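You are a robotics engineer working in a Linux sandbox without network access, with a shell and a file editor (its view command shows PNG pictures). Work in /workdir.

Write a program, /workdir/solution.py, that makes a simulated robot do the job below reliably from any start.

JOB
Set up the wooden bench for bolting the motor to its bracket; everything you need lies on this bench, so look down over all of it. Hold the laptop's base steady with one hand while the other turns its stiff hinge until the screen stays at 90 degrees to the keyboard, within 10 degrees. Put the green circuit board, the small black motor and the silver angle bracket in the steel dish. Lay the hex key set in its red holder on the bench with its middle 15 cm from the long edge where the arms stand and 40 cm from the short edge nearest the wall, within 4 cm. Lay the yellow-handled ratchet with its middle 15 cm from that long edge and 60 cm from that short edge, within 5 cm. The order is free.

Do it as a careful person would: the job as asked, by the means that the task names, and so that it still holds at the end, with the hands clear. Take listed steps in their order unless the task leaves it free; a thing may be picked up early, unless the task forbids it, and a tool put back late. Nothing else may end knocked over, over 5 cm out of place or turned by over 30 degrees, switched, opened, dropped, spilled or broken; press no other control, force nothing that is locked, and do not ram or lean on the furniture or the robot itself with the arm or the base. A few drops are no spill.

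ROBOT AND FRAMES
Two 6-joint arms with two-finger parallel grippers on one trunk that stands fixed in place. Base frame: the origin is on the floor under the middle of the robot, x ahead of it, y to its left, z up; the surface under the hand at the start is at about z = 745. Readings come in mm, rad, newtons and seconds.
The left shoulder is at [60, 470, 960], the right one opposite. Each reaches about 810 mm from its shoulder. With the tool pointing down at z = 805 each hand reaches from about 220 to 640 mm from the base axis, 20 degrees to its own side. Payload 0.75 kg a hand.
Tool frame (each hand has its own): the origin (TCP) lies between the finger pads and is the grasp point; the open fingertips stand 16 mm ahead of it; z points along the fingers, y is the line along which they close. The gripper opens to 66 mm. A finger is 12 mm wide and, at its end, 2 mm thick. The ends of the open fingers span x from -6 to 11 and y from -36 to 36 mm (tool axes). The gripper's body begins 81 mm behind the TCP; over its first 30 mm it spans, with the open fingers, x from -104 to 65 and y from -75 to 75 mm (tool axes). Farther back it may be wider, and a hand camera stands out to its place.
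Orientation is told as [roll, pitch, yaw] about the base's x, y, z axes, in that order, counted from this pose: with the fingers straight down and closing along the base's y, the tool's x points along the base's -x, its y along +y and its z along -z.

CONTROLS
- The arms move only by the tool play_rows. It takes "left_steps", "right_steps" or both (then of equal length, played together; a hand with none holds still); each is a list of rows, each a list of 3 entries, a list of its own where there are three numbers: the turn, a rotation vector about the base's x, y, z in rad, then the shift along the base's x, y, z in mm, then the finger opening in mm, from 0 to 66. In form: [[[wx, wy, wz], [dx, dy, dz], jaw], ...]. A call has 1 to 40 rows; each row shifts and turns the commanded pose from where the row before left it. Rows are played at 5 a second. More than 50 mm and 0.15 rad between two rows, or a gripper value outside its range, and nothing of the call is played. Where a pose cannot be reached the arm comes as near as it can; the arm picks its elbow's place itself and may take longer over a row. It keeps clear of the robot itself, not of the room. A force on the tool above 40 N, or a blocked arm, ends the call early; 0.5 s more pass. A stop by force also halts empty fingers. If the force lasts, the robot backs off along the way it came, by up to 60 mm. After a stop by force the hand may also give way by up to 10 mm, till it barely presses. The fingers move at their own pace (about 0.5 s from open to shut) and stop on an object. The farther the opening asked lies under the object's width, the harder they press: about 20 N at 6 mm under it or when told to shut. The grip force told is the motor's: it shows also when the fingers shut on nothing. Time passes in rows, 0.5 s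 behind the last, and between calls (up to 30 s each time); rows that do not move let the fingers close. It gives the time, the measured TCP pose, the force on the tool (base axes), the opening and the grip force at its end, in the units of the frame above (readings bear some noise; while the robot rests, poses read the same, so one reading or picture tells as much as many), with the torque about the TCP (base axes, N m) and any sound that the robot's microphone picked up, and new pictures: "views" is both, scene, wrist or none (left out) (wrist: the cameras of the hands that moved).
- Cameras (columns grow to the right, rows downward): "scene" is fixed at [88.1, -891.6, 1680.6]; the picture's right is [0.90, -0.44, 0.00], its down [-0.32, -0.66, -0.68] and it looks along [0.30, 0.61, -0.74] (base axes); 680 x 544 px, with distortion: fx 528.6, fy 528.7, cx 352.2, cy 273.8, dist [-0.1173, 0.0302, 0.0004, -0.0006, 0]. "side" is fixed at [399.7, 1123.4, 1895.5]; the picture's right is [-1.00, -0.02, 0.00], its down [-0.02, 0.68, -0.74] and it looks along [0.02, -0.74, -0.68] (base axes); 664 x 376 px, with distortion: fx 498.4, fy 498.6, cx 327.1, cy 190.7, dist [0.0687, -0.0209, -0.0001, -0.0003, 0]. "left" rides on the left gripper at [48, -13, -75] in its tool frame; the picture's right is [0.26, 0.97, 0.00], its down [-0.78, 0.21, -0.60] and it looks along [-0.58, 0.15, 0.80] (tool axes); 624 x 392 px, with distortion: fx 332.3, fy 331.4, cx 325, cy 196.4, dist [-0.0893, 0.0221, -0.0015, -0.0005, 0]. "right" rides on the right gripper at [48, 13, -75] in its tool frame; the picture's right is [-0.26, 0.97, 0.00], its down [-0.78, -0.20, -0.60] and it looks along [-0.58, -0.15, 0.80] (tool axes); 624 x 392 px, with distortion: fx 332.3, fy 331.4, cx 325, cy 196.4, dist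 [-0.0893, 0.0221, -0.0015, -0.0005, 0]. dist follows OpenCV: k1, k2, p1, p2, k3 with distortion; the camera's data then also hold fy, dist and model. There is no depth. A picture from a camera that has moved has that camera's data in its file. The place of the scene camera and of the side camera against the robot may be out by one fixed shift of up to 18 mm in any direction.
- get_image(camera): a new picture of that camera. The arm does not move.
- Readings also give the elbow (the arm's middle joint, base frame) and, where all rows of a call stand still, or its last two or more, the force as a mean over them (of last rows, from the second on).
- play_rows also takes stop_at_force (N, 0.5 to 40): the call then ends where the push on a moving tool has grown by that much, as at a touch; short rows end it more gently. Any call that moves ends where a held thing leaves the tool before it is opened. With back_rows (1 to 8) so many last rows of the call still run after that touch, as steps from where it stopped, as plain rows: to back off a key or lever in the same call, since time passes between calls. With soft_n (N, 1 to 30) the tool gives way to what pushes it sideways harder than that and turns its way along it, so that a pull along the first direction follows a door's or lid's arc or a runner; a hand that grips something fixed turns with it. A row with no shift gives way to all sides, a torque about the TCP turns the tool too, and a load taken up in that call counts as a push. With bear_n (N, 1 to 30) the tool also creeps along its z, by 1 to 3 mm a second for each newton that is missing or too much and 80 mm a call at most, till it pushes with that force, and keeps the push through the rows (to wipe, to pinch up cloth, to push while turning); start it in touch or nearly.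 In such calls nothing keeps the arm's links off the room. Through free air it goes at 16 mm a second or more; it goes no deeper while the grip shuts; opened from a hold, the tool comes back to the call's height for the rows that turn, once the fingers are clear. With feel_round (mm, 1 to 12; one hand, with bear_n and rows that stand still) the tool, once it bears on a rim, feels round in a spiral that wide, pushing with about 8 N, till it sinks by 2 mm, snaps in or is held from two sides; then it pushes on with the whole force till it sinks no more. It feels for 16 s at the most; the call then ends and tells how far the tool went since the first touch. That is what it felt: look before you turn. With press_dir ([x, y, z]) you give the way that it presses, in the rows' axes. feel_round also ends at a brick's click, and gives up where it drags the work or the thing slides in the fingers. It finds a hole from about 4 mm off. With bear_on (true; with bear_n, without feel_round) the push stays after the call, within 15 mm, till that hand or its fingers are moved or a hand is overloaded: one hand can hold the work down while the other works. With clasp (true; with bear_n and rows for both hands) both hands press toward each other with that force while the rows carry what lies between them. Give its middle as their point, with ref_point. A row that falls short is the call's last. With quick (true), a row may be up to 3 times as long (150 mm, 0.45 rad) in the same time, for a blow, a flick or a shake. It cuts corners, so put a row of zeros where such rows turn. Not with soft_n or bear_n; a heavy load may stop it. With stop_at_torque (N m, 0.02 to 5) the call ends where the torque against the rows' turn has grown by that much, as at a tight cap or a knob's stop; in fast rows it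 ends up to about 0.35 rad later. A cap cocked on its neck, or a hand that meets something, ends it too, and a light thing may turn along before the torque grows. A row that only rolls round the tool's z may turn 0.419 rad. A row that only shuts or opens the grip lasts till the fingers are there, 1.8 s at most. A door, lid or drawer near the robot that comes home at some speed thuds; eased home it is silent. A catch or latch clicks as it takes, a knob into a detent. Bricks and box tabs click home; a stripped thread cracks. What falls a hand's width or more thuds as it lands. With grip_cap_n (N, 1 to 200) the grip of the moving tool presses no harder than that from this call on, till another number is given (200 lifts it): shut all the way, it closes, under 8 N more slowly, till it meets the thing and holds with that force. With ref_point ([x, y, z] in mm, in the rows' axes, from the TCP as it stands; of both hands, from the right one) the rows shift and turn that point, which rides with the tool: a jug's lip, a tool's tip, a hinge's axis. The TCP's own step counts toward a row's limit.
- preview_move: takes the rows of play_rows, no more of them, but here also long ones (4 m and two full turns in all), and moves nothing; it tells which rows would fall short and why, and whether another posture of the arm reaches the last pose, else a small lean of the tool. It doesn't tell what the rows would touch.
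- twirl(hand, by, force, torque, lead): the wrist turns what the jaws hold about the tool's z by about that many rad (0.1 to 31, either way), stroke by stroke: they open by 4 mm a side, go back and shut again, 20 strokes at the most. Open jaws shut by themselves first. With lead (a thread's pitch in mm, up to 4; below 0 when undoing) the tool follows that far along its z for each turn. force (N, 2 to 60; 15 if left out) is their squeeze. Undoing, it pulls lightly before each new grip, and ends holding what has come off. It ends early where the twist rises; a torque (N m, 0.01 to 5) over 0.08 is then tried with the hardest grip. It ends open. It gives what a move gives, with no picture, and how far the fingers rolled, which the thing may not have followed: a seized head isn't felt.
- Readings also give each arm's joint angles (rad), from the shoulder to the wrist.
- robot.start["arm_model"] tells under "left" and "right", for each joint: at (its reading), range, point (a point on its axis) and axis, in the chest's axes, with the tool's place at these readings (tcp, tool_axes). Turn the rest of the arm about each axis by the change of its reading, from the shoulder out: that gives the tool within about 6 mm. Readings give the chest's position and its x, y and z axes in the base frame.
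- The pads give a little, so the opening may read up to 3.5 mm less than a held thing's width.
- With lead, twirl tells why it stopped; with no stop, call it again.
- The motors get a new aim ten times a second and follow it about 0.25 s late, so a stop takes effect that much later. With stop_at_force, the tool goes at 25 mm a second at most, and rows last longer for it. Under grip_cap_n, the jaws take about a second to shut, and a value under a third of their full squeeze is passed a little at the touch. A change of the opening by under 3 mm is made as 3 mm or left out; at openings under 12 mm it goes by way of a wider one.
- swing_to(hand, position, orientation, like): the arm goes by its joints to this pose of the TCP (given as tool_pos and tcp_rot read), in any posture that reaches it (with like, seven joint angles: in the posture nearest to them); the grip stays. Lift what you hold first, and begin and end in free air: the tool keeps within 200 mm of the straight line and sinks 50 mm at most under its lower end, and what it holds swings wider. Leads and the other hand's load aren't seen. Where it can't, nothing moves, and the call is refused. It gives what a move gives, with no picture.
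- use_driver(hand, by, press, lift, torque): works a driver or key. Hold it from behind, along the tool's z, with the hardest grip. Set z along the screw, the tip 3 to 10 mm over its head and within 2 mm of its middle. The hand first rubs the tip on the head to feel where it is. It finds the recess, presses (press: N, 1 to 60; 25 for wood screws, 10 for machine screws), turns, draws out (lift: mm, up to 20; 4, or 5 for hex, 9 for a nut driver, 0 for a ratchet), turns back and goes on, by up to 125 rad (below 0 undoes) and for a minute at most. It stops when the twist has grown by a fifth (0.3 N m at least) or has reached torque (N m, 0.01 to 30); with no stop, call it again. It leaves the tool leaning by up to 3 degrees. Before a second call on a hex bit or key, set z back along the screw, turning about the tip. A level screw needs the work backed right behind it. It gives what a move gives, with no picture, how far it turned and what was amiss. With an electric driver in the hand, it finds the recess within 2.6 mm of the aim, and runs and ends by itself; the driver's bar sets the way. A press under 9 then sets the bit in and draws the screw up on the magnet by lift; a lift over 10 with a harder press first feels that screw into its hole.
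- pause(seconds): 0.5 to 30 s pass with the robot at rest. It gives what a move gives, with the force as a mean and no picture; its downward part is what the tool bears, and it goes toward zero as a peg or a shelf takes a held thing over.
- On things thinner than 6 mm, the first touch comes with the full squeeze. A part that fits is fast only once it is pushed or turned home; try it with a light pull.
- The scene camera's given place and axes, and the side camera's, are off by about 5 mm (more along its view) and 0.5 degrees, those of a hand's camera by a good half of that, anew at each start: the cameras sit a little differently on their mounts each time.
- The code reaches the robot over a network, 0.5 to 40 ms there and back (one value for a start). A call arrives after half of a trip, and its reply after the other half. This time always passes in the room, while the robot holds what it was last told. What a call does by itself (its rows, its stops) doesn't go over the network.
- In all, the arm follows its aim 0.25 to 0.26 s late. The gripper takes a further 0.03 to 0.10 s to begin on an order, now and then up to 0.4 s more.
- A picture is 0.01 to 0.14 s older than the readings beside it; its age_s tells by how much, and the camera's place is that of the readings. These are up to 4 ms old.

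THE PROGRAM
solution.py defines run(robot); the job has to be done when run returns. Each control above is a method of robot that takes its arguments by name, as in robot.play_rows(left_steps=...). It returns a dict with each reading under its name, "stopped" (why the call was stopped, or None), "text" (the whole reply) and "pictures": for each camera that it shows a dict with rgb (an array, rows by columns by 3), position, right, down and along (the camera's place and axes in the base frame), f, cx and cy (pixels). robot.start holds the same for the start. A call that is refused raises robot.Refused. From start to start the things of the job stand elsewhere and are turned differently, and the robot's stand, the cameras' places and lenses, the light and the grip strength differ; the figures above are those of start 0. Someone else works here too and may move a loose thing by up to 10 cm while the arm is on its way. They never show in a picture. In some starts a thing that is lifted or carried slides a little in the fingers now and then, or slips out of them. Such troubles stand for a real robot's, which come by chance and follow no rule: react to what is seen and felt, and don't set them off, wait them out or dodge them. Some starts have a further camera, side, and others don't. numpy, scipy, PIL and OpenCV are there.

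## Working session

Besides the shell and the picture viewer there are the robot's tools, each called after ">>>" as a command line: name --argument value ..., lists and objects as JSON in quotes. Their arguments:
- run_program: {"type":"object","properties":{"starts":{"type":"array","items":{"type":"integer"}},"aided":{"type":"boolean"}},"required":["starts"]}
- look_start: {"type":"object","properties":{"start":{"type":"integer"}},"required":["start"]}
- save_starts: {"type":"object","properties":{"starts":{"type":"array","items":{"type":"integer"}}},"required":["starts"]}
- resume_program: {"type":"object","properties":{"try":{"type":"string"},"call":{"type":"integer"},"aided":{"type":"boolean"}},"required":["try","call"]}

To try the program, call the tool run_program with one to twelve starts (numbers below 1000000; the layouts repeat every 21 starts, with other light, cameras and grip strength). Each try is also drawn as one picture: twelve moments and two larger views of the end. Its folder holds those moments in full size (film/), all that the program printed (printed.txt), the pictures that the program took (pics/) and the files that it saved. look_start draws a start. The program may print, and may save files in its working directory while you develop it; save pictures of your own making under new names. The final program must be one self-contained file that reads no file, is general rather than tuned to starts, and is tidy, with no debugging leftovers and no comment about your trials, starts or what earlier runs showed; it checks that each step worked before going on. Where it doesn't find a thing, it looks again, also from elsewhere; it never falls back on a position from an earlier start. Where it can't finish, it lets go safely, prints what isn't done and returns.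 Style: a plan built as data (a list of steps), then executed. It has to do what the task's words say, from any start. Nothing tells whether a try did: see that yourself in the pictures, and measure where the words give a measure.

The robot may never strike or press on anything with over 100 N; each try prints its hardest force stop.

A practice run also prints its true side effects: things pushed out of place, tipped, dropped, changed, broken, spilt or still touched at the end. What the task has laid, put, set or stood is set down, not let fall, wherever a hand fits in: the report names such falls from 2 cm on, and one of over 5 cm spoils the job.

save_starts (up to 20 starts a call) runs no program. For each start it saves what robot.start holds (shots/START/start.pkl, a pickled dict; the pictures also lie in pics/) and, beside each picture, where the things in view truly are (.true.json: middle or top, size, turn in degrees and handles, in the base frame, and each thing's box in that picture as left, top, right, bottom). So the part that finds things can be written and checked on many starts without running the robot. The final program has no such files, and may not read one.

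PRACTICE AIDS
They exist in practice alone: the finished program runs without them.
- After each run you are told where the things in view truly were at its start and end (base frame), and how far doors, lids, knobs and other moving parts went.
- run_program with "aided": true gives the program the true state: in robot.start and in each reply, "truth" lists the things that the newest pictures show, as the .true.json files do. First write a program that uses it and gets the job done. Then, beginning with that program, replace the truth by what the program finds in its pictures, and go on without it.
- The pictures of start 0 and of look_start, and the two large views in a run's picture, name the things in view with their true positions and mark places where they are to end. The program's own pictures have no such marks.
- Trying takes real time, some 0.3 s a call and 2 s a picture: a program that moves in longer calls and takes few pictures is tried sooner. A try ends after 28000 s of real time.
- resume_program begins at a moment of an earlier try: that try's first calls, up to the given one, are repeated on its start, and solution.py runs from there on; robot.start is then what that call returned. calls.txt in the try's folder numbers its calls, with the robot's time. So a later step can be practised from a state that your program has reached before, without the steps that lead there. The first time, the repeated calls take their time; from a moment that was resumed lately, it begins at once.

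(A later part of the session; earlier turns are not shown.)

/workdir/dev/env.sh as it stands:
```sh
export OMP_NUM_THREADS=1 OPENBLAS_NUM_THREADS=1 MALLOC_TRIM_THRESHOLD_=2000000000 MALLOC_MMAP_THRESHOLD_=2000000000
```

```bash
cd /workdir && cat dev/stub.py && cat dev/diag.py && cat dev/cl.py && cat dev/sh.py && ls runs | tail -40
```

```text
import sys; sys.path.insert(0,'/workdir/dev')
import diag
def run(robot): diag.run(robot,2)
"""Dev wrapper: runs main with diagnostics against the truth (the program itself never sees it)."""
from tr import *
import main, time, functools, copy, copyreg, truth as _t
KEY={sh.name:k for k,sh in SH.items()}
def byname(n): return {s.name:s for s in [*SH.values(),PLATFORM]}[n]
copyreg.pickle(Shape,lambda s:(byname,(s.name,)))
S=dict(T={},raw={},t0=time.time(),rd={},fit=0,pics=[],depth=0); LOG=[]; CALLS=[]
class Spy:
    def __init__(s,r): s.r=r; s.Refused=r.Refused; s.start=r.start; s.eat(r.start); s.n=0
    def eat(s,d):
        if d.get('truth'):
            for t in d['truth']: S['raw'][t['name']]=t
            S['T'].update(tothings(_t.poses(S['raw'])))
        if 'time' in d: S['rd']=d
    def __getattr__(s,n):
        def f(**k):
            d=getattr(s.r,n)(**k); s.eat(d); s.n+=1
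            CALLS.append((n,k,{a:b for a,b in d.items() if a not in('pictures','truth')}))
            if n=='get_image': S['pics'].append(d['pictures'])
            if d.get('stopped'): P('   STOP',str(d['stopped'])[:110])
            if 'sound' in d.get('text',''): P('   SOUND',[l[:100] for l in d['text'].split('\n') if 'sound' in l])
            return d
        return f
OUT=[]
def P(*a):
    OUT.append(' '.join(map(str,[f"[{S['spy'].n if 'spy' in S else 0} {S['rd'].get('time',0):.0f}s]",*a])))
    if S.get('echo'): print(OUT[-1],flush=True)
def err(t):
    k=KEY.get(t.shape.name)
    if k not in S['T']: return f'{k and k[:3]}@{t.pose[0]:.0f},{t.pose[1]:.0f},{np.degrees(t.pose[3]):.0f}'+(f',lid{np.degrees(t.pose[4]):.0f}' if k=='laptop' else '')
    d=t.pose-S['T'][k].pose; a=np.degrees(wrap(d[3],rad(t.shape.period))) if k!='dish' else 0
    return f"{k[:3]}:{d[0]:.0f},{d[1]:.0f},{a:.0f}°"+(f",lid{np.degrees(t.pose[4]):.0f}/{np.degrees(S['T'][k].pose[4]):.0f}" if k=='laptop' else '')+('!!' if length(d[:2])>20 or abs(a)>20 else '')
def raw(shape):
    t=S['raw'].get(_t.NAMES[KEY[shape.name]]); return t and (t['centre'],t['yaw'],t['tilt'],t['foot_top_z'])
def flt(h): return f"J{np.degrees(h.fault.pose[:6])} B{h.fault.pose[6:].round()}"
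def snapshot(w):
    c=copy.copy(w); c.robot=None; c.sights=None
    memo={id(h.robot):None for h in w.hands}; memo[id(w.hands[0].readings)]={k:v for k,v in w.hands[0].readings.items() if k not in('pictures','truth','text')}
    hs=[]
    for h in w.hands: g=copy.copy(h); g.robot=None; hs.append(g)
    c.hands=hs; c.blanks=[]
    return copy.deepcopy(c,memo)
def wrapm(o,n,after,log=False):
    f=getattr(o,n)
    @functools.wraps(f)
    def g(*a,**k):
        if log:
            e=dict(call=n,work=snapshot(a[0]),args=[x.side if isinstance(x,Hand) else x for x in a[1:] if not isinstance(x,list)]); k0=len(S['pics'])
        try: r=f(*a,**k)
        finally:
            if log: e.update(pics=S['pics'][k0:],n=S['spy'].n,truth={k:t.pose.copy() for k,t in S['T'].items()},after=snapshot(a[0])); LOG.append(e)
        after(r,*a,**k); return r
    setattr(o,n,g)
W=main.Workplace
def install(verbose):
    wrapm(W,'fixed_views',lambda *a:0,True)
    wrapm(W,'find_furniture',lambda r,w,v:P('furniture',len(v),err(w[BENCH]),err(w[LAPTOP])))
    wrapm(W,'find_loose',lambda r,w,v,sh,l:P('loose',len(v),*[err(w[s]) if s in w else s.name+':none' for s in sh]))
    wrapm(W,'measure',lambda r,w,s:P(' measure',err(w[s])),True)
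    wrapm(main,'recognise',lambda r,v,e,re,k:S.update(fit=r[0]))
    wrapm(W,'inspect',lambda r,w,h,s:P('  inspect',h.side[0],err(w[s]),f"m {S['fit']:.2f} s {sharpness([r],[w[s]],w.known()):.2f}",flt(h) if verbose>1 else ''),True)
    wrapm(W,'calibrate',lambda r,w,h,*a:P('  calibrate',h.side[0],f'{sharpness([r],w.known(),w.known()):.2f}' if r else 'FAILED',flt(h),h.mount.pose[3:],err(w[BENCH]),err(w[LAPTOP])),True)
    wrapm(main,'plan_move',lambda m,*a:P('move',a[1].shape.name,m[0].side,'final' if (a[2]==m[2]).all(1).any() else 'relay',f'lean {np.degrees(np.arccos(-m[1].rot[2,2])):.0f} roll {np.degrees(m[1].rot[2,1]):.0f}',m[2][:3].round(),round(np.degrees(m[2][3]))))
    wrapm(main,'plan_lid',lambda m,*a:P('lid holder',m[0].side,m[1].round(),f'lean {np.degrees(np.arccos(-m[2][2,2])):.0f} spot',m[4],f'lean {np.degrees(np.arccos(-m[5][2,2])):.0f}'))
    wrapm(main,'plan_slide',lambda m,a,t,sp,sh,so:P('slide',t.shape.name,m[0].side,sh.round(),m[1].round(),f'lean {np.degrees(np.arccos(-m[2][2,2])):.0f}',m[2][:,2].round(2),raw(t.shape)))
    wrapm(main,'slide',lambda m,w,s,*a:P(' slid',raw(s)))
    wrapm(Hand,'let_go',lambda m,h:P('  let go',h.side,h.pose[0].round(),h.width))
    wrapm(main,'take',lambda r,w,s,h,g:P(' took',f'w {h.width:.1f} off',r.pos-g.pos))
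    wrapm(main,'put',lambda r,w,s,h,g,p:P(' put',raw(s)))
    if verbose>2:
        wrapm(Hand,'line',lambda r,h,pos,*a,**k:P('    line',h.side[0],'miss',h.pose[0]-pos,'F',h.reading('force')))
        wrapm(Hand,'grip',lambda r,h,j:P('    grip',j,h.width,h.pose[0]))
    def pr(*a): P('!!',*a); print(OUT[-1][:170])
    main.print=pr
def run(robot,verbose=1,scene_only=False):
    if scene_only: robot.start['pictures'].pop('side')
    S['spy']=Spy(robot)
    if robot.start.get('truth'):
        for k,t in true(which(robot)).items(): S['T'].setdefault(k,t)
    install(verbose)
    try: main.run(S['spy'])
    finally:
        P('end; cpu',round(time.process_time()),'wall',round(time.time()-S['t0'])); print(OUT[-1])
        open('log.txt','w').write('\n'.join(OUT)+'\n')
        pickle.dump((LOG,CALLS,robot.start),open('log.pkl','wb'))
"""cl.py RUN side a b : readings of calls a..b"""
from sh import *
L,C,st=loadrun(sys.argv[1]); s=sys.argv[2]
for n in range(int(sys.argv[3]),int(sys.argv[4])+1):
    name,k,d=C[n-1]
    if name!='play_rows' or s+'_steps' not in k: print(n,name,list(k)); continue
    r=k[s+'_steps']
    print(n,len(r),'cmd',np.sum([x[1] for x in r],0),'jaw',r[0][2],'pos',np.array(d[s+'_tool_pos']),'F',np.array(d[s+'_force']),'w',d[s+'_grip_width'],'q',np.round(np.delete(d[s+'_joint angles'],2),2).tolist(),(d['stopped'] or '')[:40])
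"""sh.py RUN n n ... : draws the views logged at these call counts with the state that followed (b: before)"""
from diag import *
import diag
class Fake:
    def __init__(s,pics,start): s.pics=list(pics); s.start=start
    def get_image(s,camera): return {'pictures':s.pics.pop(0)}
def loadrun(run): return pickle.load(open(f'/workdir/runs/{run}/log.pkl','rb'))
def revive(e,start,which='work'):
    w=copy.deepcopy(e[which]); w.robot=Fake(e['pics'],start); S['T']={k:Thing(SH.get(k,PLATFORM),p) for k,p in e['truth'].items()}
    return w,[{h.side:h for h in w.hands}.get(a,a) if isinstance(a,str) else a for a in e['args']]
def views(e,w):
    H={h.side:h for h in w.hands}
    return [w.covered(View(p,H[c].mount,H[c]) if c in H else View(p,w.mounts[c])) for d in e['pics'] for c,p in d.items()]
if __name__=='__main__':
    ims=[];lab=[]
    for a in sys.argv[1:]:
        if '_' in a: L,C,st=loadrun(a); continue
        es=[e for e in L if e['n']==int(a.rstrip('bt'))]; e=es[-1]
        w,_=revive(e,st,'work' if a[-1]=='b' else 'after')
        for v in views(e,w): ims.append(draw(v,list(S['T'].values()) if a[-1]=='t' else w.known(),2)); lab.append(a)
    mont(ims,3 if len(ims)>4 else 2,'/workdir/dev/m.png',624,lab)
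026_start266
026_start267
026_start268
026_start269
026_start270
026_start271
026_start272
026_start273
026_start274
027_start275
027_start276
027_start277
027_start278
027_start279
027_start280
027_start281
027_start282
027_start283
027_start290
027_start311
027_start332
028_start284
028_start285
028_start286
028_start287
028_start288
028_start289
029_start284
030_start291
030_start292
030_start293
030_start294
030_start295
030_start296
030_start297
030_start298
030_start299
030_start300
030_start353
030_start374
```

```bash
cd /workdir && ls runs/030_start353/film runs/030_start353/pics | head -120; cat runs/030_start353/calls.txt | sed -n 20,110p | tr '\n' ';'
```

```text
runs/030_start353/film:
00_0s.png
01_85s.png
02_112s.png
03_170s.png
04_239s.png
05_301s.png
06_386s.png
07_448s.png
08_604s.png
09_783s.png
10_834s.png
11_855s.png

runs/030_start353/pics:
000_left.json
000_left.png
000_right.json
000_right.png
000_scene.json
000_scene.png
000_side.json
000_side.png
004_scene.json
004_scene.png
005_side.json
005_side.png
006_scene.json
006_scene.png
007_side.json
007_side.png
010_left.json
010_left.png
014_right.json
014_right.png
018_left.json
018_left.png
021_left.json
021_left.png
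040_left.json
040_left.png
043_left.json
043_left.png
045_left.json
045_left.png
062_left.json
062_left.png
065_scene.json
065_scene.png
066_side.json
066_side.png
067_left.json
067_left.png
095_scene.json
095_scene.png
096_side.json
096_side.png
099_scene.json
099_scene.png
100_side.json
100_side.png
101_left.json
101_left.png
117_scene.json
117_scene.png
118_side.json
118_side.png
122_scene.json
122_scene.png
123_side.json
123_side.png
124_right.json
124_right.png
130_left.json
130_left.png
133_scene.json
133_scene.png
134_side.json
134_side.png
141_scene.json
141_scene.png
142_side.json
142_side.png
146_scene.json
146_scene.png
147_side.json
147_side.png
148_left.json
148_left.png
162_scene.json
162_scene.png
163_side.json
163_side.png
166_left.json
166_left.png
168_left.json
168_left.png
175_left.json
175_left.png
184_left.json
184_left.png
186_left.json
186_left.png
188_left.json
188_left.png
197_left.json
197_left.png
205_left.json
205_left.png
207_scene.json
207_scene.png
208_side.json
208_side.png
210_left.json
210_left.png
213_right.json
213_right.png
216_left.json
216_left.png
220_right.json
20 100.0 s play_rows;21 102.2 s play_rows;22 105.3 s play_rows;23 107.3 s play_rows;24 108.8 s play_rows;25 110.6 s play_rows;26 112.1 s play_rows;27 113.5 s play_rows;28 115.6 s play_rows;29 117.7 s play_rows;30 119.1 s play_rows;31 119.1 s get_image;32 130.0 s play_rows;33 130.0 s get_image;34 133.2 s play_rows;35 133.3 s get_image;36 136.2 s play_rows;37 137.8 s play_rows;38 139.3 s play_rows;39 140.6 s play_rows;40 142.8 s play_rows;41 145.8 s play_rows;42 147.8 s play_rows;43 149.3 s play_rows;44 151.3 s play_rows;45 153.0 s play_rows;46 155.2 s play_rows;47 157.3 s play_rows;48 158.9 s play_rows;49 158.9 s get_image;50 169.6 s play_rows;51 169.7 s get_image;52 169.7 s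 get_image;53 194.2 s get_image;54 196.3 s play_rows;55 197.9 s play_rows;56 199.4 s play_rows;57 201.8 s play_rows;58 203.7 s play_rows;59 205.7 s play_rows;60 207.6 s play_rows;61 209.3 s play_rows;62 211.3 s play_rows;63 212.9 s play_rows;64 215.2 s play_rows;65 217.2 s play_rows;66 219.1 s play_rows;67 220.9 s play_rows;68 223.4 s play_rows;69 225.4 s play_rows;70 227.3 s play_rows;71 229.3 s play_rows;72 231.3 s play_rows;73 233.4 s play_rows;74 235.2 s play_rows;75 237.5 s play_rows;76 239.1 s play_rows;77 239.1 s get_image;78 239.2 s get_image;79 263.6 s play_rows;80 263.6 s get_image;81 263.7 s get_image;82 284.8 s get_image;83 286.8 s play_rows;84 288.8 s play_rows;85 290.3 s play_rows;86 291.7 s play_rows;87 293.6 s play_rows;88 295.6 s play_rows;89 297.5 s play_rows;90 299.4 s play_rows;91 301.4 s play_rows;92 303.3 s play_rows;93 305.5 s play_rows;94 307.6 s play_rows;95 309.2 s play_rows;96 309.2 s get_image;97 309.3 s get_image;98 335.8 s play_rows;99 341.0 s play_rows;100 341.1 s get_image;101 341.1 s get_image;102 361.3 s get_image;103 363.7 s play_rows;104 365.4 s play_rows;105 368.0 s play_rows;106 379.1 s play_rows;107 379.1 s get_image;108 386.4 s play_rows;109 386.4 s get_image;110 386.4 s get_image;
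```

```bash
cd /workdir && . dev/env.sh && for r in 027_start290 027_start311 027_start332; do echo == $r; sed -n 1,40p runs/$r/log.txt | cut -c1-210; done
```

```text
== 027_start290
[6 11s]  measure lap:2,-10,0°,lid131/130
[6 11s] furniture 2 ben:3,-10,0° lap:2,-10,0°,lid131/130
[8 61s]   calibrate l 0.80 J[-0.1  0.8 -0.8  0.3  1.2  0.9] B[ 0. -5. -0.] [-3.5  2.9  1.1] ben:0,-10,-0° lap:1,-8,0°,lid131/130
[11 72s]   calibrate r 0.57 J[ 1.2  0.1 -0.3 -3.6  1.  -1.9] B[-1. -6.  1.] [ 0.  -0.6 -2.2] ben:-0,-8,-0° lap:1,-7,0°,lid131/130
[11 72s] loose 4 dis:-1,-7,0° key:-1,-7,0° boa:-1,-7,0° rat:-1,-8,-1° mot:-1,-8,6° bra:-1,-8,-1°
[11 72s] lid holder right [533.  72. 776.] lean 50 spot [-103.3  210.     0. ] lean 80
[11 72s] move circuit board left final lean 14 roll 0 [291. 219.   0.] 90
[14 109s]   inspect l boa:-1,-9,-1° m 1.70 s 0.87 J[ 0.1  0.2 -0.2  0.5  1.3  1.2] B[ 3. -6.  3.]
[16 114s]   inspect l boa:-1,-9,-1° m 1.04 s 0.80 J[ 0.   0.2 -0.3  0.6  1.4  1.2] B[ 4. -5.  3.]
[16 114s] !! turn the laptop's screen to 90 degrees: the circuit board lies otherwise than planned
[16 114s] lid holder right [533.  73. 776.] lean 50 spot [-103.3  210.     0. ] lean 80
[16 114s] move angle bracket left final lean 0 roll 0 [336.  24.   0.] 45
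[18 127s]   inspect l bra:0,-10,0° m 1.70 s 0.76 J[ 0.2  0.2 -0.3  0.8  1.4  1.3] B[ 5. -5.  3.]
[20 132s]   inspect l bra:0,-10,0° m 1.56 s 0.69 J[ 0.1  0.2 -0.3  0.8  1.4  1.3] B[ 5. -5.  3.]
[25 141s]  took w 1.8 off [-5.   1.2 -4.1]
[34 158s]   inspect l bra:-0,-9,1° m 1.71 s 0.80 J[ 0.2  0.3 -0.2  0.7  1.5  1.4] B[ 5. -5.  4.]
[34 158s]  put ([335.0, 34.0, 760.0], 44.0, 0, [745.0, 775.0])
[34 158s] lid holder right [533.  72. 776.] lean 50 spot [-103.3  210.     0. ] lean 80
[34 158s] slide laptop left [-43. -52.   0.] [724. 452. 766.] lean 28 [ 0.4  0.1 -0.9] ([641.0, 296.0, 754.0], -130.0, 0, [745.0, 764.0])
[37 169s]  measure lap:0,-7,0°,lid130/130
[38 169s]   calibrate l 0.56 J[ 0.1  0.3 -0.6  0.8  1.4  1.4] B[ 5. -3.  4.] [-3.5  2.9  1.1] ben:-1,-9,-0° lap:-0,-7,1°,lid130/130
[43 204s]    STOP stopped in row 6 (left hand): the force on the tool passed its limit at 40 N (the readings are from after the 
[50 218s]    STOP stopped in row 6 (left hand): the force on the tool passed its limit at 40 N (the readings are from after the 
[56 229s]    STOP stopped in row 3 (left hand): the force on the tool passed its limit at 40 N (the readings are from after the 
[59 235s]    STOP stopped in row 7 (left hand): the force on the tool passed its limit at 40 N (the readings are from after the 
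[63 240s]  measure lap:0,-7,0°,lid135/135
[63 240s]  slid ([620.0, 272.0, 754.0], -129.0, 0, [745.0, 764.0])
[63 240s] lid holder right [558.  50. 775.] lean 55 spot [-103.3  210.     0. ] lean 80
[63 240s] slide laptop left [-24. -30.   0.] [704. 431. 767.] lean 20 [ 0.3 -0.  -0.9] ([620.0, 272.0, 754.0], -129.0, 0, [745.0, 764.0])
[66 270s]  measure lap:0,-7,0°,lid135/135
[67 270s]   calibrate l 0.38 J[ 0.1  0.4 -0.6  0.7  1.5  1.4] B[ 5. -3.  4.] [-3.5  2.9  1.1] ben:-1,-9,-0° lap:0,-7,0°,lid135/135
[82 320s]  measure lap:-0,-7,-0°,lid135/135
[82 320s]  slid ([596.0, 242.0, 754.0], -129.0, 0, [745.0, 764.0])
[82 320s] lid holder right [528.  64. 778.] lean 44 spot [-103.3  210.     0. ] lean 80
[86 353s]  measure lap:-0,-7,-0°,lid135/135
[87 353s]   calibrate r 0.51 J[ 0.8  0.3 -0.1 -3.5  0.9 -2.2] B[-1. -6.  1.] [ 0.  -0.6 -2.2] ben:-1,-9,-0° lap:-1,-7,-0°,lid135/135
[92 398s]   calibrate l 0.59 J[ 0.1  0.4 -0.5  0.7  1.5  1.2] B[ 5. -4.  3.] [-3.5  2.9  1.1] ben:-1,-9,-0° lap:-1,-7,-0°,lid135/135
[95 406s]  measure lap:-1,-7,-0°,lid93/90
[102 446s]  measure lap:-1,-7,-0°,lid92/90
[102 446s] slide laptop left [36. 44. -0.] [447. 111. 772.] lean 20 [ 0.3  0.2 -0.9] ([596.0, 242.0, 754.0], -129.0, 0, [745.0, 764.0])
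== 027_start311
[6 10s]  measure lap:0,3,1°,lid130/130
[6 10s] furniture 2 ben:0,2,0° lap:0,3,1°,lid130/130
[8 57s]   calibrate l 0.64 J[-0.5  0.3 -0.7  0.8  1.7  0.9] B[-8.  2.  2.] [-4.1 -1.2  3.3] ben:-3,1,0° lap:-3,2,1°,lid130/130
[11 67s]   calibrate r 0.66 J[ 1.6  0.5 -0.3 -3.4  0.9 -1.6] B[-1.  1. -1.] [0.  0.  8.8] ben:-1,-1,0° lap:-2,1,1°,lid130/130
[11 67s] loose 4 dis:-3,2,0° key:-2,1,-0° boa:-3,1,0° rat:-5,2,1° mot:-3,1,-1° bra:-3,0,-1°
[11 67s] lid holder right [573.  46. 776.] lean 50 spot [-103.3  210.     0. ] lean 80
[11 67s] move circuit board left final lean 14 roll 0 [289. 227.   0.] 90
[14 104s]   inspect l boa:-5,1,-0° m 1.69 s 0.76 J[-0.8  0.4 -1.1  0.7  2.   0.4] B[-7.  1.  1.]
[16 108s]   inspect l boa:-5,1,-0° m 1.72 s 0.75 J[-0.9  0.4 -1.1  0.7  2.   0.5] B[-7.  2.  1.]
[21 118s]  took w 28.8 off [ 1.3 -4.9  2. ]
[31 135s]   inspect l boa:-4,-0,0° m 1.75 s 0.75 J[-0.8  0.5 -1.2  0.6  2.2  0.5] B[-6.  2.  1.]
[31 135s]  put ([303.0, 224.0, 754.0], 90.0, 0, [745.0, 763.0])
[31 135s] lid holder right [573.  48. 776.] lean 50 spot [-103.3  210.     0. ] lean 80
[31 135s] move angle bracket left final lean 0 roll 0 [333.  35.   0.] 45
[33 148s]   inspect l bra:-4,1,-0° m 1.72 s 0.74 J[-0.4  0.4 -1.2  0.7  2.1  0.7] B[-5.  2.  0.]
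[35 152s]   inspect l bra:-4,1,0° m 1.54 s 0.49 J[-0.4  0.5 -1.2  0.6  2.   0.7] B[-5.  2. -0.]
[40 162s]  took w 2.0 off [-5.7  4.2 -5. ]
[49 177s]   inspect l bra:-3,0,0° m 1.74 s 0.69 J[-0.5  0.6 -1.   0.6  2.   0.4] B[-3.  1. -1.]
[49 177s]  put ([335.0, 36.0, 760.0], 45.0, 0, [745.0, 775.0])
[49 177s] lid holder right [574.  47. 776.] lean 50 spot [-103.3  210.     0. ] lean 80
[49 177s] slide laptop left [-43. -53.   0.] [720. 461. 765.] lean 35 [ 0.5  0.2 -0.8] ([641.0, 296.0, 754.0], -130.0, 0, [745.0, 764.0])
[52 188s]  measure lap:-2,3,1°,lid130/130
[53 188s]   calibrate l 0.30 J[-0.6  0.5 -1.3  0.7  2.1  0.4] B[-3.  2. -1.] [-4.1 -0.6  3.3] ben:-1,1,0° lap:-2,3,1°,lid130/130
[63 231s]    STOP stopped in row 6 (left hand): the force on the tool passed its limit at 40 N (the readings are from after the 
[69 242s]    STOP stopped in row 5 (left hand): the force on the tool passed its limit at 40 N (the readings are from after the 
[74 252s]    STOP stopped in row 7 (left hand): the force on the tool passed its limit at 40 N (the readings are from after the 
[78 260s]    STOP stopped in row 6 (left hand): the force on the tool passed its limit at 40 N (the readings are from after the 
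[82 264s]  measure lap:-1,4,1°,lid134/135
[82 264s]  slid ([623.0, 276.0, 754.0], -129.0, 0, [745.0, 764.0])
[82 264s] lid holder right [570.  40. 778.] lean 44 spot [-103.3  210.     0. ] lean 80
[82 264s] slide laptop left [-33. -41.   0.] [702. 444. 766.] lean 28 [ 0.5  0.1 -0.9] ([623.0, 276.0, 754.0], -129.0, 0, [745.0, 764.0])
[85 294s]  measure lap:-1,4,1°,lid134/135
[86 294s]   calibrate l 0.46 J[-0.7  0.5 -1.3  0.8  2.3  0.4] B[-3.  2. -1.] [-4.1 -0.6  3.3] ben:-1,1,0° lap:-1,2,0°,lid135/135
[101 343s]  measure lap:-3,2,1°,lid135/135
[101 343s]  slid ([601.0, 248.0, 754.0], -130.0, 0, [745.0, 764.0])
[101 343s] lid holder right [553.  59. 776.] lean 50 spot [-103.3  210.     0. ] lean 80
[105 376s]  measure lap:-3,2,1°,lid135/135
[106 376s]   calibrate r 0.66 J[ 0.9 -0.   0.7 -3.4 -0.  -2.1] B[-5.  4.  1.] [0.  0.  8.8] ben:-1,-1,0° lap:-3,3,1°,lid135/135
[111 418s]   calibrate l 0.60 J[-0.6  0.3 -1.1  0.6  2.2  0.4] B[-2.  0. -2.] [-4.1 -0.6  3.3] ben:-1,-1,0° lap:-3,4,1°,lid135/135
[114 425s]  measure lap:-3,4,1°,lid91/91
== 027_start332
[6 11s]  measure lap:1,1,1°,lid130/130
[6 11s] furniture 2 ben:-1,1,0° lap:1,1,1°,lid130/130
[8 54s]   calibrate l 0.73 J[-0.1  1.  -1.3  0.2  2.1  1.3] B[ 0. -2.  1.] [ 1.8  1.2 -3.3] ben:-2,1,0° lap:-1,1,1°,lid130/130
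[11 63s]   calibrate r 0.69 J[ 1.4  0.3 -0.3 -3.4  0.6 -1.4] B[ 1. -0. -0.] [ 6.4  3.5 -3.3] ben:-2,1,-0° lap:-1,1,1°,lid130/130
[11 63s] loose 4 dis:-2,0,0° key:-1,1,-0° boa:-1,-1,0° rat:-2,1,-0° mot:-1,-2,-3° bra:-0,-1,2°
[11 63s] lid holder right [558.  59. 775.] lean 55 spot [-103.3  210.     0. ] lean 80
[11 63s] move circuit board left final lean 14 roll 0 [291. 225.   0.] 90
[14 100s]   inspect l boa:-0,-1,-0° m 1.71 s 0.82 J[-0.2  0.3 -0.4  0.5  1.6  1.2] B[ 3. -1.  5.]
[16 105s]   inspect l boa:-1,-1,-0° m 1.77 s 0.76 J[-0.3  0.3 -0.4  0.5  1.7  1.3] B[ 3. -0.  5.]
[21 115s]  took w 28.9 off [ 1.  -4.   1.9]
[30 130s]   inspect l boa:-1,0,-0° m 1.79 s 0.79 J[-0.2  0.3 -0.3  0.5  1.5  1.2] B[3. 0. 3.]
[30 130s]  put ([297.0, 223.0, 754.0], 90.0, 0, [745.0, 763.0])
[30 130s] lid holder right [558.  59. 775.] lean 55 spot [-103.3  210.     0. ] lean 80
[30 130s] move angle bracket left final lean 0 roll 0 [337.  33.   0.] 45
[32 143s]   inspect l bra:-0,-2,1° m 1.73 s 0.75 J[-0.1  0.3 -0.2  0.7  1.3  1.3] B[ 4. -0.  3.]
[34 147s]   inspect l bra:-0,-2,1° m 1.63 s 0.71 J[-0.1  0.3 -0.2  0.7  1.3  1.4] B[ 4. -0.  3.]
[39 157s]  took w 1.7 off [-2.5  2.1 -2.6]
[49 174s]   inspect l bra:-0,0,0° m 1.75 s 0.79 J[ 0.   0.3 -0.1  0.7  1.3  1.3] B[5. 1. 3.]
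[49 174s]  put ([337.0, 32.0, 760.0], 45.0, 0, [745.0, 775.0])
[49 174s] lid holder right [558.  59. 775.] lean 55 spot [-103.3  210.     0. ] lean 80
[49 174s] slide laptop left [-43. -53.   0.] [722. 461. 766.] lean 28 [ 0.4  0.2 -0.9] ([641.0, 296.0, 754.0], -130.0, 0, [745.0, 764.0])
[52 185s]  measure lap:-1,2,1°,lid130/130
[53 185s]   calibrate l 0.61 J[-0.1  0.3 -0.5  0.8  1.4  1.4] B[6. 3. 3.] [ 2.3  1.2 -4.4] ben:-2,1,0° lap:-1,2,1°,lid130/130
[63 227s]    STOP stopped in row 7 (left hand): the force on the tool passed its limit at 40 N (the readings are from after the 
[70 240s]    STOP stopped in row 3 (left hand): the force on the tool passed its limit at 40 N (the readings are from after the 
[74 248s]    STOP stopped in row 6 (left hand): the force on the tool passed its limit at 40 N (the readings are from after the 
[78 256s]    STOP stopped in row 4 (left hand): the force on the tool passed its limit at 40 N (the readings are from after the 
[82 260s]  measure lap:-0,3,0°,lid134/135
[82 260s]  slid ([618.0, 269.0, 754.0], -129.0, 0, [745.0, 764.0])
[82 260s] lid holder right [574.  43. 776.] lean 50 spot [-103.3  210.     0. ] lean 80
[82 260s] slide laptop left [-24. -30.   0.] [700. 437. 767.] lean 20 [ 0.3  0.1 -0.9] ([618.0, 269.0, 754.0], -129.0, 0, [745.0, 764.0])
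[85 288s]  measure lap:-0,3,0°,lid134/135
[86 288s]   calibrate l 0.63 J[-0.1  0.4 -0.4  0.9  1.4  1.4] B[6. 4. 3.] [ 2.3  1.2 -4.4] ben:-2,1,0° lap:-2,2,0°,lid135/135
[102 338s]  measure lap:-2,2,-0°,lid135/135
[102 338s]  slid ([600.0, 245.0, 754.0], -129.0, 0, [745.0, 764.0])
[102 338s] lid holder right [555.  55. 776.] lean 50 spot [-103.3  210.     0. ] lean 80
[106 370s]  measure lap:-2,2,-0°,lid135/135
[107 370s]   calibrate r 0.74 J[ 0.9 -0.1  0.6 -3.5 -0.1 -2. ] B[-3.  3.  1.] [ 6.4  3.5 -3.3] ben:-2,1,0° lap:-2,2,0°,lid135/135
[112 411s]   calibrate l 0.72 J[-0.2  0.1 -0.   0.7  1.4  1.3] B[5. 1. 3.] [ 2.3  1.2 -4.4] ben:-2,1,0° lap:-1,2,0°,lid135/135
[115 418s]  measure lap:-2,2,0°,lid91/90
```

```bash
cd /workdir && . dev/env.sh && python - <<'EOF'
from PIL import Image
import glob
fs=['runs/030_start353/pics/065_scene.png','runs/030_start353/pics/066_side.png','runs/030_start353/pics/067_left.png','runs/030_start353/pics/095_scene.png','runs/030_start353/pics/096_side.png','runs/030_start353/film/05_301s.png']
ims=[Image.open(f).convert('RGB') for f in fs]
W=700;H=560
m=Image.new('RGB',(W*3,H*2))
for i,im in enumerate(ims):
    print(im.size)
    im.thumbnail((W,H)); m.paste(im,((i%3)*W,(i//3)*H))
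m.save('dev/m.png')
EOF
```

```text
(680, 544)
(664, 376)
(624, 392)
(680, 544)
(664, 376)
(640, 400)
```

View /workdir/dev/m.png

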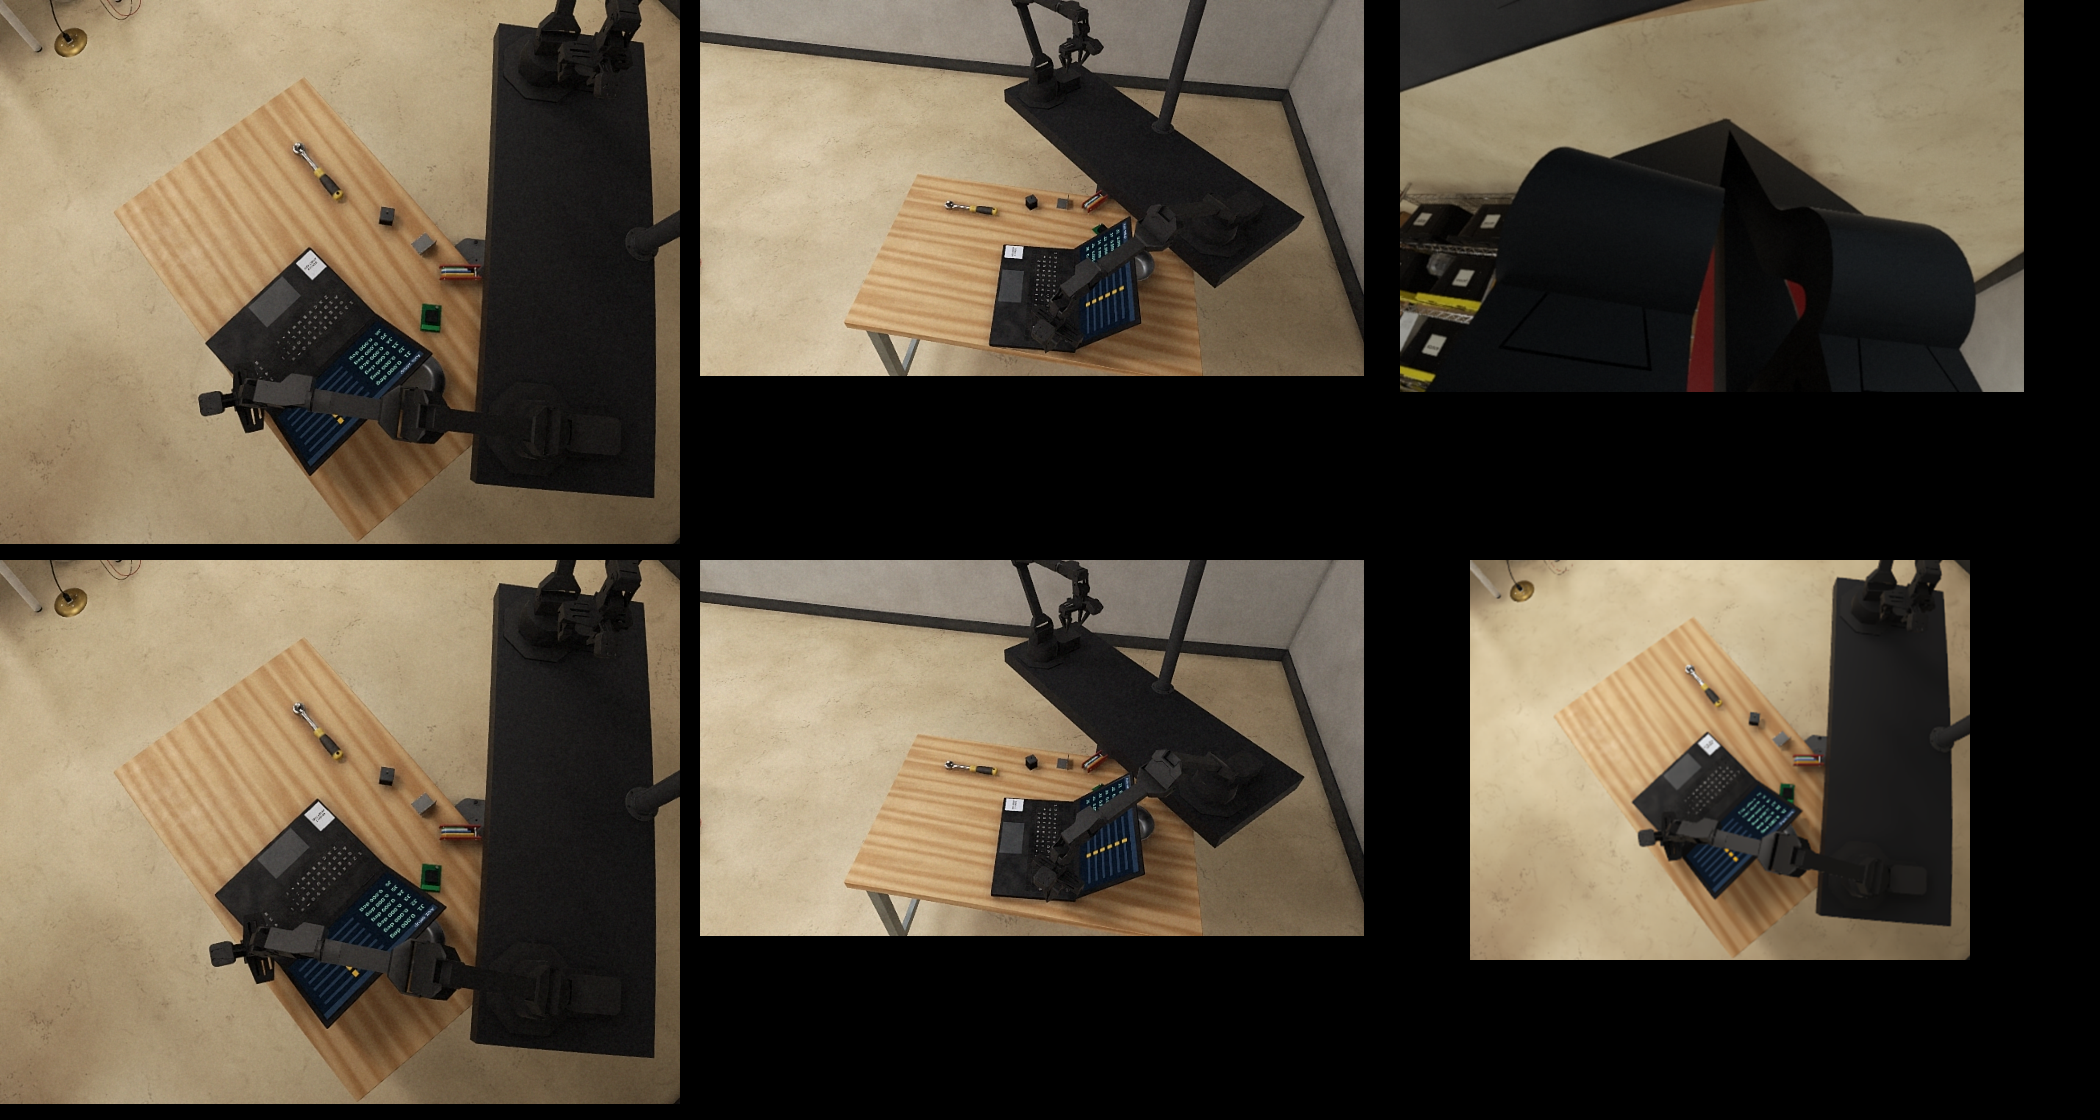

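```bash
cd /workdir/dev && . ./env.sh && python cl.py 027_start311 left 53 101 | cut -c1-220
```

```text
53 get_image ['camera']
54 7 cmd [ -5.5  -3.9 -31. ] jaw 0.0 pos [736.  466.  792.6] F [0.2 0.4 4.4] w 0.0 q [0.07, 1.03, 0.92, -0.36, 0.64, 0.6] 
55 5 cmd [ 7.3  4.9 -7.2] jaw 0.0 pos [741.2 467.9 781.6] F [-14.7   0.3   5.6] w 0.0 q [0.07, 1.06, 0.9, -0.39, 0.61, 0.63] 
56 6 cmd [ -9.3  -4.2 -22.3] jaw 0.0 pos [736.1 468.1 768.7] F [2.9 0.6 7.1] w 0.0 q [0.07, 1.06, 0.93, -0.41, 0.58, 0.65] 
57 11 cmd [ -2.7 -13.   22.3] jaw 0.0 pos [730.6 468.  771.4] F [ 8.7  5.2 -4.7] w 0.0 q [0.07, 1.04, 0.98, -0.45, 0.56, 0.7] 
58 7 cmd [ -6.8 -14.4  -0.1] jaw 0.0 pos [726.  465.4 774.2] F [31.7  7.5 -6.4] w 0.0 q [0.08, 1.02, 1.01, -0.45, 0.57, 0.7] 
59 7 cmd [ -3.4 -15.4  -1. ] jaw 0.0 pos [723.  462.6 775.3] F [31.6 11.2 -4.1] w 0.0 q [0.09, 1.0, 1.04, -0.48, 0.56, 0.74] 
60 7 cmd [ -4.1 -16.4  -1.5] jaw 0.0 pos [720.7 456.9 777.1] F [23.2 15.3 -2.7] w 0.0 q [0.09, 0.99, 1.06, -0.48, 0.55, 0.75] 
61 7 cmd [ -2.9 -12.9   2.8] jaw 0.0 pos [718.9 453.3 777.7] F [25.3 17.4 -3.5] w 0.0 q [0.1, 0.98, 1.07, -0.5, 0.55, 0.77] 
62 7 cmd [ -6.3 -14.4  -3. ] jaw 0.0 pos [716.1 448.8 779. ] F [27.9 21.5 -2.3] w 0.0 q [0.11, 0.97, 1.09, -0.49, 0.54, 0.77] 
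63 7 cmd [ -7.7 -11.7  -9.1] jaw 0.0 pos [713.7 447.7 779.7] F [-10.5   1.    2. ] w 0.0 q [0.11, 0.96, 1.12, -0.55, 0.52, 0.82] stopped in row 6 (left hand): the force 
64 10 cmd [-12.3 -15.9 -23. ] jaw 0.0 pos [714.5 446.4 779.8] F [7.6 5.5 4.3] w 0.0 q [0.11, 0.96, 1.12, -0.52, 0.52, 0.81] 
65 7 cmd [ -7.1 -13.7  -8.4] jaw 0.0 pos [713.8 446.3 779.8] F [35.2  8.7  4.6] w 0.0 q [0.11, 0.96, 1.12, -0.52, 0.52, 0.83] 
66 7 cmd [ -7.  -13.8  -8. ] jaw 0.0 pos [710.3 443.1 779.4] F [23.1 13.5  8.4] w 0.0 q [0.12, 0.95, 1.13, -0.52, 0.53, 0.82] 
67 7 cmd [ -2.  -13.8  -5.1] jaw 0.0 pos [710.4 442.6 779.5] F [24.6 15.7 14.3] w 0.0 q [0.12, 0.95, 1.14, -0.55, 0.51, 0.83] 
68 7 cmd [ -6.6 -13.9  -7.1] jaw 0.0 pos [709.4 441.7 779.5] F [ 3.1 24.9 14.3] w 0.0 q [0.12, 0.94, 1.14, -0.54, 0.51, 0.83] 
69 7 cmd [ -7.8 -13.4  -8.1] jaw 0.0 pos [708.9 443.3 780.1] F [-8.9  1.4  1. ] w 0.1 q [0.12, 0.94, 1.15, -0.55, 0.51, 0.85] stopped in row 5 (left hand): the force 
70 9 cmd [ -5.6 -17.1 -16.3] jaw 0.0 pos [709.9 442.2 780.1] F [-18.2   9.8   7.8] w 0.0 q [0.12, 0.95, 1.13, -0.53, 0.53, 0.82] 
71 8 cmd [ -7.4 -15.2 -10.6] jaw 0.0 pos [710.  441.5 779.9] F [ 3.6 10.8  8.9] w 0.0 q [0.12, 0.95, 1.14, -0.55, 0.51, 0.84] 
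72 7 cmd [ -7.6 -13.4  -8.3] jaw 0.0 pos [709.9 441.2 780.1] F [12.6 17.7  8.9] w 0.0 q [0.12, 0.94, 1.14, -0.54, 0.51, 0.83] 
73 7 cmd [ -7.7 -13.4  -8.4] jaw 0.0 pos [708.1 440.4 780.2] F [22.7 18.7 10.5] w 0.0 q [0.12, 0.94, 1.15, -0.54, 0.51, 0.86] 
74 7 cmd [ -7.6 -13.6  -8.1] jaw 0.0 pos [707.1 440.7 780.4] F [-8.5  1.7  2.3] w 0.1 q [0.12, 0.94, 1.16, -0.55, 0.52, 0.86] stopped in row 7 (left hand): the force 
75 10 cmd [-12.5 -15.8 -23.9] jaw 0.0 pos [707.5 440.1 780.3] F [16.9  5.2  5.1] w 0.0 q [0.13, 0.94, 1.16, -0.55, 0.51, 0.85] 
76 7 cmd [ -6.5 -14.2  -8.8] jaw 0.0 pos [707.4 439.6 780.4] F [16.6 11.6  4.7] w 0.0 q [0.13, 0.94, 1.16, -0.56, 0.51, 0.86] 
77 7 cmd [ -6.7 -14.1  -8.6] jaw 0.0 pos [706.4 438.1 780.3] F [32.2 14.7  9. ] w 0.0 q [0.13, 0.94, 1.16, -0.55, 0.52, 0.85] 
78 7 cmd [ -7.  -14.   -8.9] jaw 0.0 pos [705.  439.2 780.6] F [-10.6   2.4   0.8] w 0.0 q [0.13, 0.93, 1.17, -0.56, 0.51, 0.87] stopped in row 6 (left hand): the force 
79 6 cmd [13.7 19.9 -7.2] jaw 0.0 pos [720.4 455.8 780.9] F [-22.7   1.9   5.4] w 0.0 q [0.09, 0.98, 1.06, -0.43, 0.55, 0.7] 
80 9 cmd [ 4.7 -3.9 71.1] jaw 0.0 pos [719.8 453.7 819.8] F [ 3.  -0.6 -8.9] w 0.0 q [0.09, 0.92, 1.03, -0.39, 0.65, 0.64] 
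81 get_image ['camera']
82 get_image ['camera']
83 5 cmd [ -3.8   2.6 -22.6] jaw 0.0 pos [722.1 454.  829.7] F [-26.3   1.4   1.8] w 0.0 q [0.08, 0.96, 0.9, -0.25, 0.81, 0.49] 
84 get_image ['camera']
85 get_image ['camera']
86 get_image ['camera']
87 7 cmd [  0.7  -7.9 -32.8] jaw 0.0 pos [721.1 450.3 796.7] F [-18.2   2.1   4.1] w 0.0 q [0.08, 1.0, 0.91, -0.26, 0.76, 0.51] 
88 5 cmd [  0.2  -0.8 -18.6] jaw 0.0 pos [721.9 449.5 780.2] F [-11.4   1.7   5.1] w 0.0 q [0.09, 1.04, 0.91, -0.28, 0.73, 0.53] 
89 5 cmd [ -0.4   3.3 -11.4] jaw 0.0 pos [720.9 449.4 766.3] F [-25.2   1.1   5.5] w 0.0 q [0.08, 1.06, 0.89, -0.26, 0.72, 0.52] 
90 9 cmd [ -9.6 -15.2  15.3] jaw 0.0 pos [714.  450.1 769. ] F [32.2  2.6 -5.8] w 0.0 q [0.09, 1.03, 0.96, -0.3, 0.7, 0.56] 
91 7 cmd [ -5.6 -14.9   1. ] jaw 0.0 pos [710.1 447.7 772.2] F [26.8  7.1 -5.9] w 0.0 q [0.1, 1.0, 1.0, -0.32, 0.68, 0.6] 
92 7 cmd [ -4.5 -16.   -0.8] jaw 0.0 pos [707.2 443.  774.2] F [22.2 11.8 -4.6] w 0.0 q [0.1, 0.99, 1.02, -0.32, 0.67, 0.59] 
93 7 cmd [ -5.5 -15.3  -0. ] jaw 0.0 pos [703.5 432.3 776.7] F [27.7 13.5 -3.2] w 0.0 q [0.12, 0.98, 1.03, -0.33, 0.68, 0.62] 
94 7 cmd [-5.2 -8.9  1.8] jaw 0.0 pos [698.7 420.9 779.6] F [32.  10.9 -3.3] w 0.0 q [0.14, 0.95, 1.08, -0.37, 0.66, 0.64] 
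95 8 cmd [ -8.7 -11.1  -0.9] jaw 0.0 pos [692.3 410.7 782.8] F [31.  10.9 -2.2] w 0.0 q [0.16, 0.92, 1.13, -0.36, 0.63, 0.68] 
96 8 cmd [-7.4 -6.5  1.6] jaw 0.0 pos [681.6 379.  784.8] F [15.3  3.2  3. ] w 0.0 q [0.22, 0.9, 1.17, -0.39, 0.63, 0.71] 
97 6 cmd [19.6 35.4 -1. ] jaw 0.0 pos [694.6 397.7 785.4] F [-23.9   2.7   4.5] w 0.0 q [0.18, 0.95, 1.05, -0.33, 0.71, 0.67] 
98 9 cmd [ 4.1 -4.3 70.4] jaw 0.0 pos [693.9 396.7 822.9] F [ 1.7  0.6 -9.2] w 0.0 q [0.18, 0.89, 1.03, -0.31, 0.8, 0.63] 
99 5 cmd [-1.7  6.6  7. ] jaw 0.0 pos [694.9 398.9 834.9] F [13.6 -3.2 -6.2] w 0.0 q [0.18, 0.86, 1.06, -0.32, 0.78, 0.63] 
100 get_image ['camera']
101 get_image ['camera']
```

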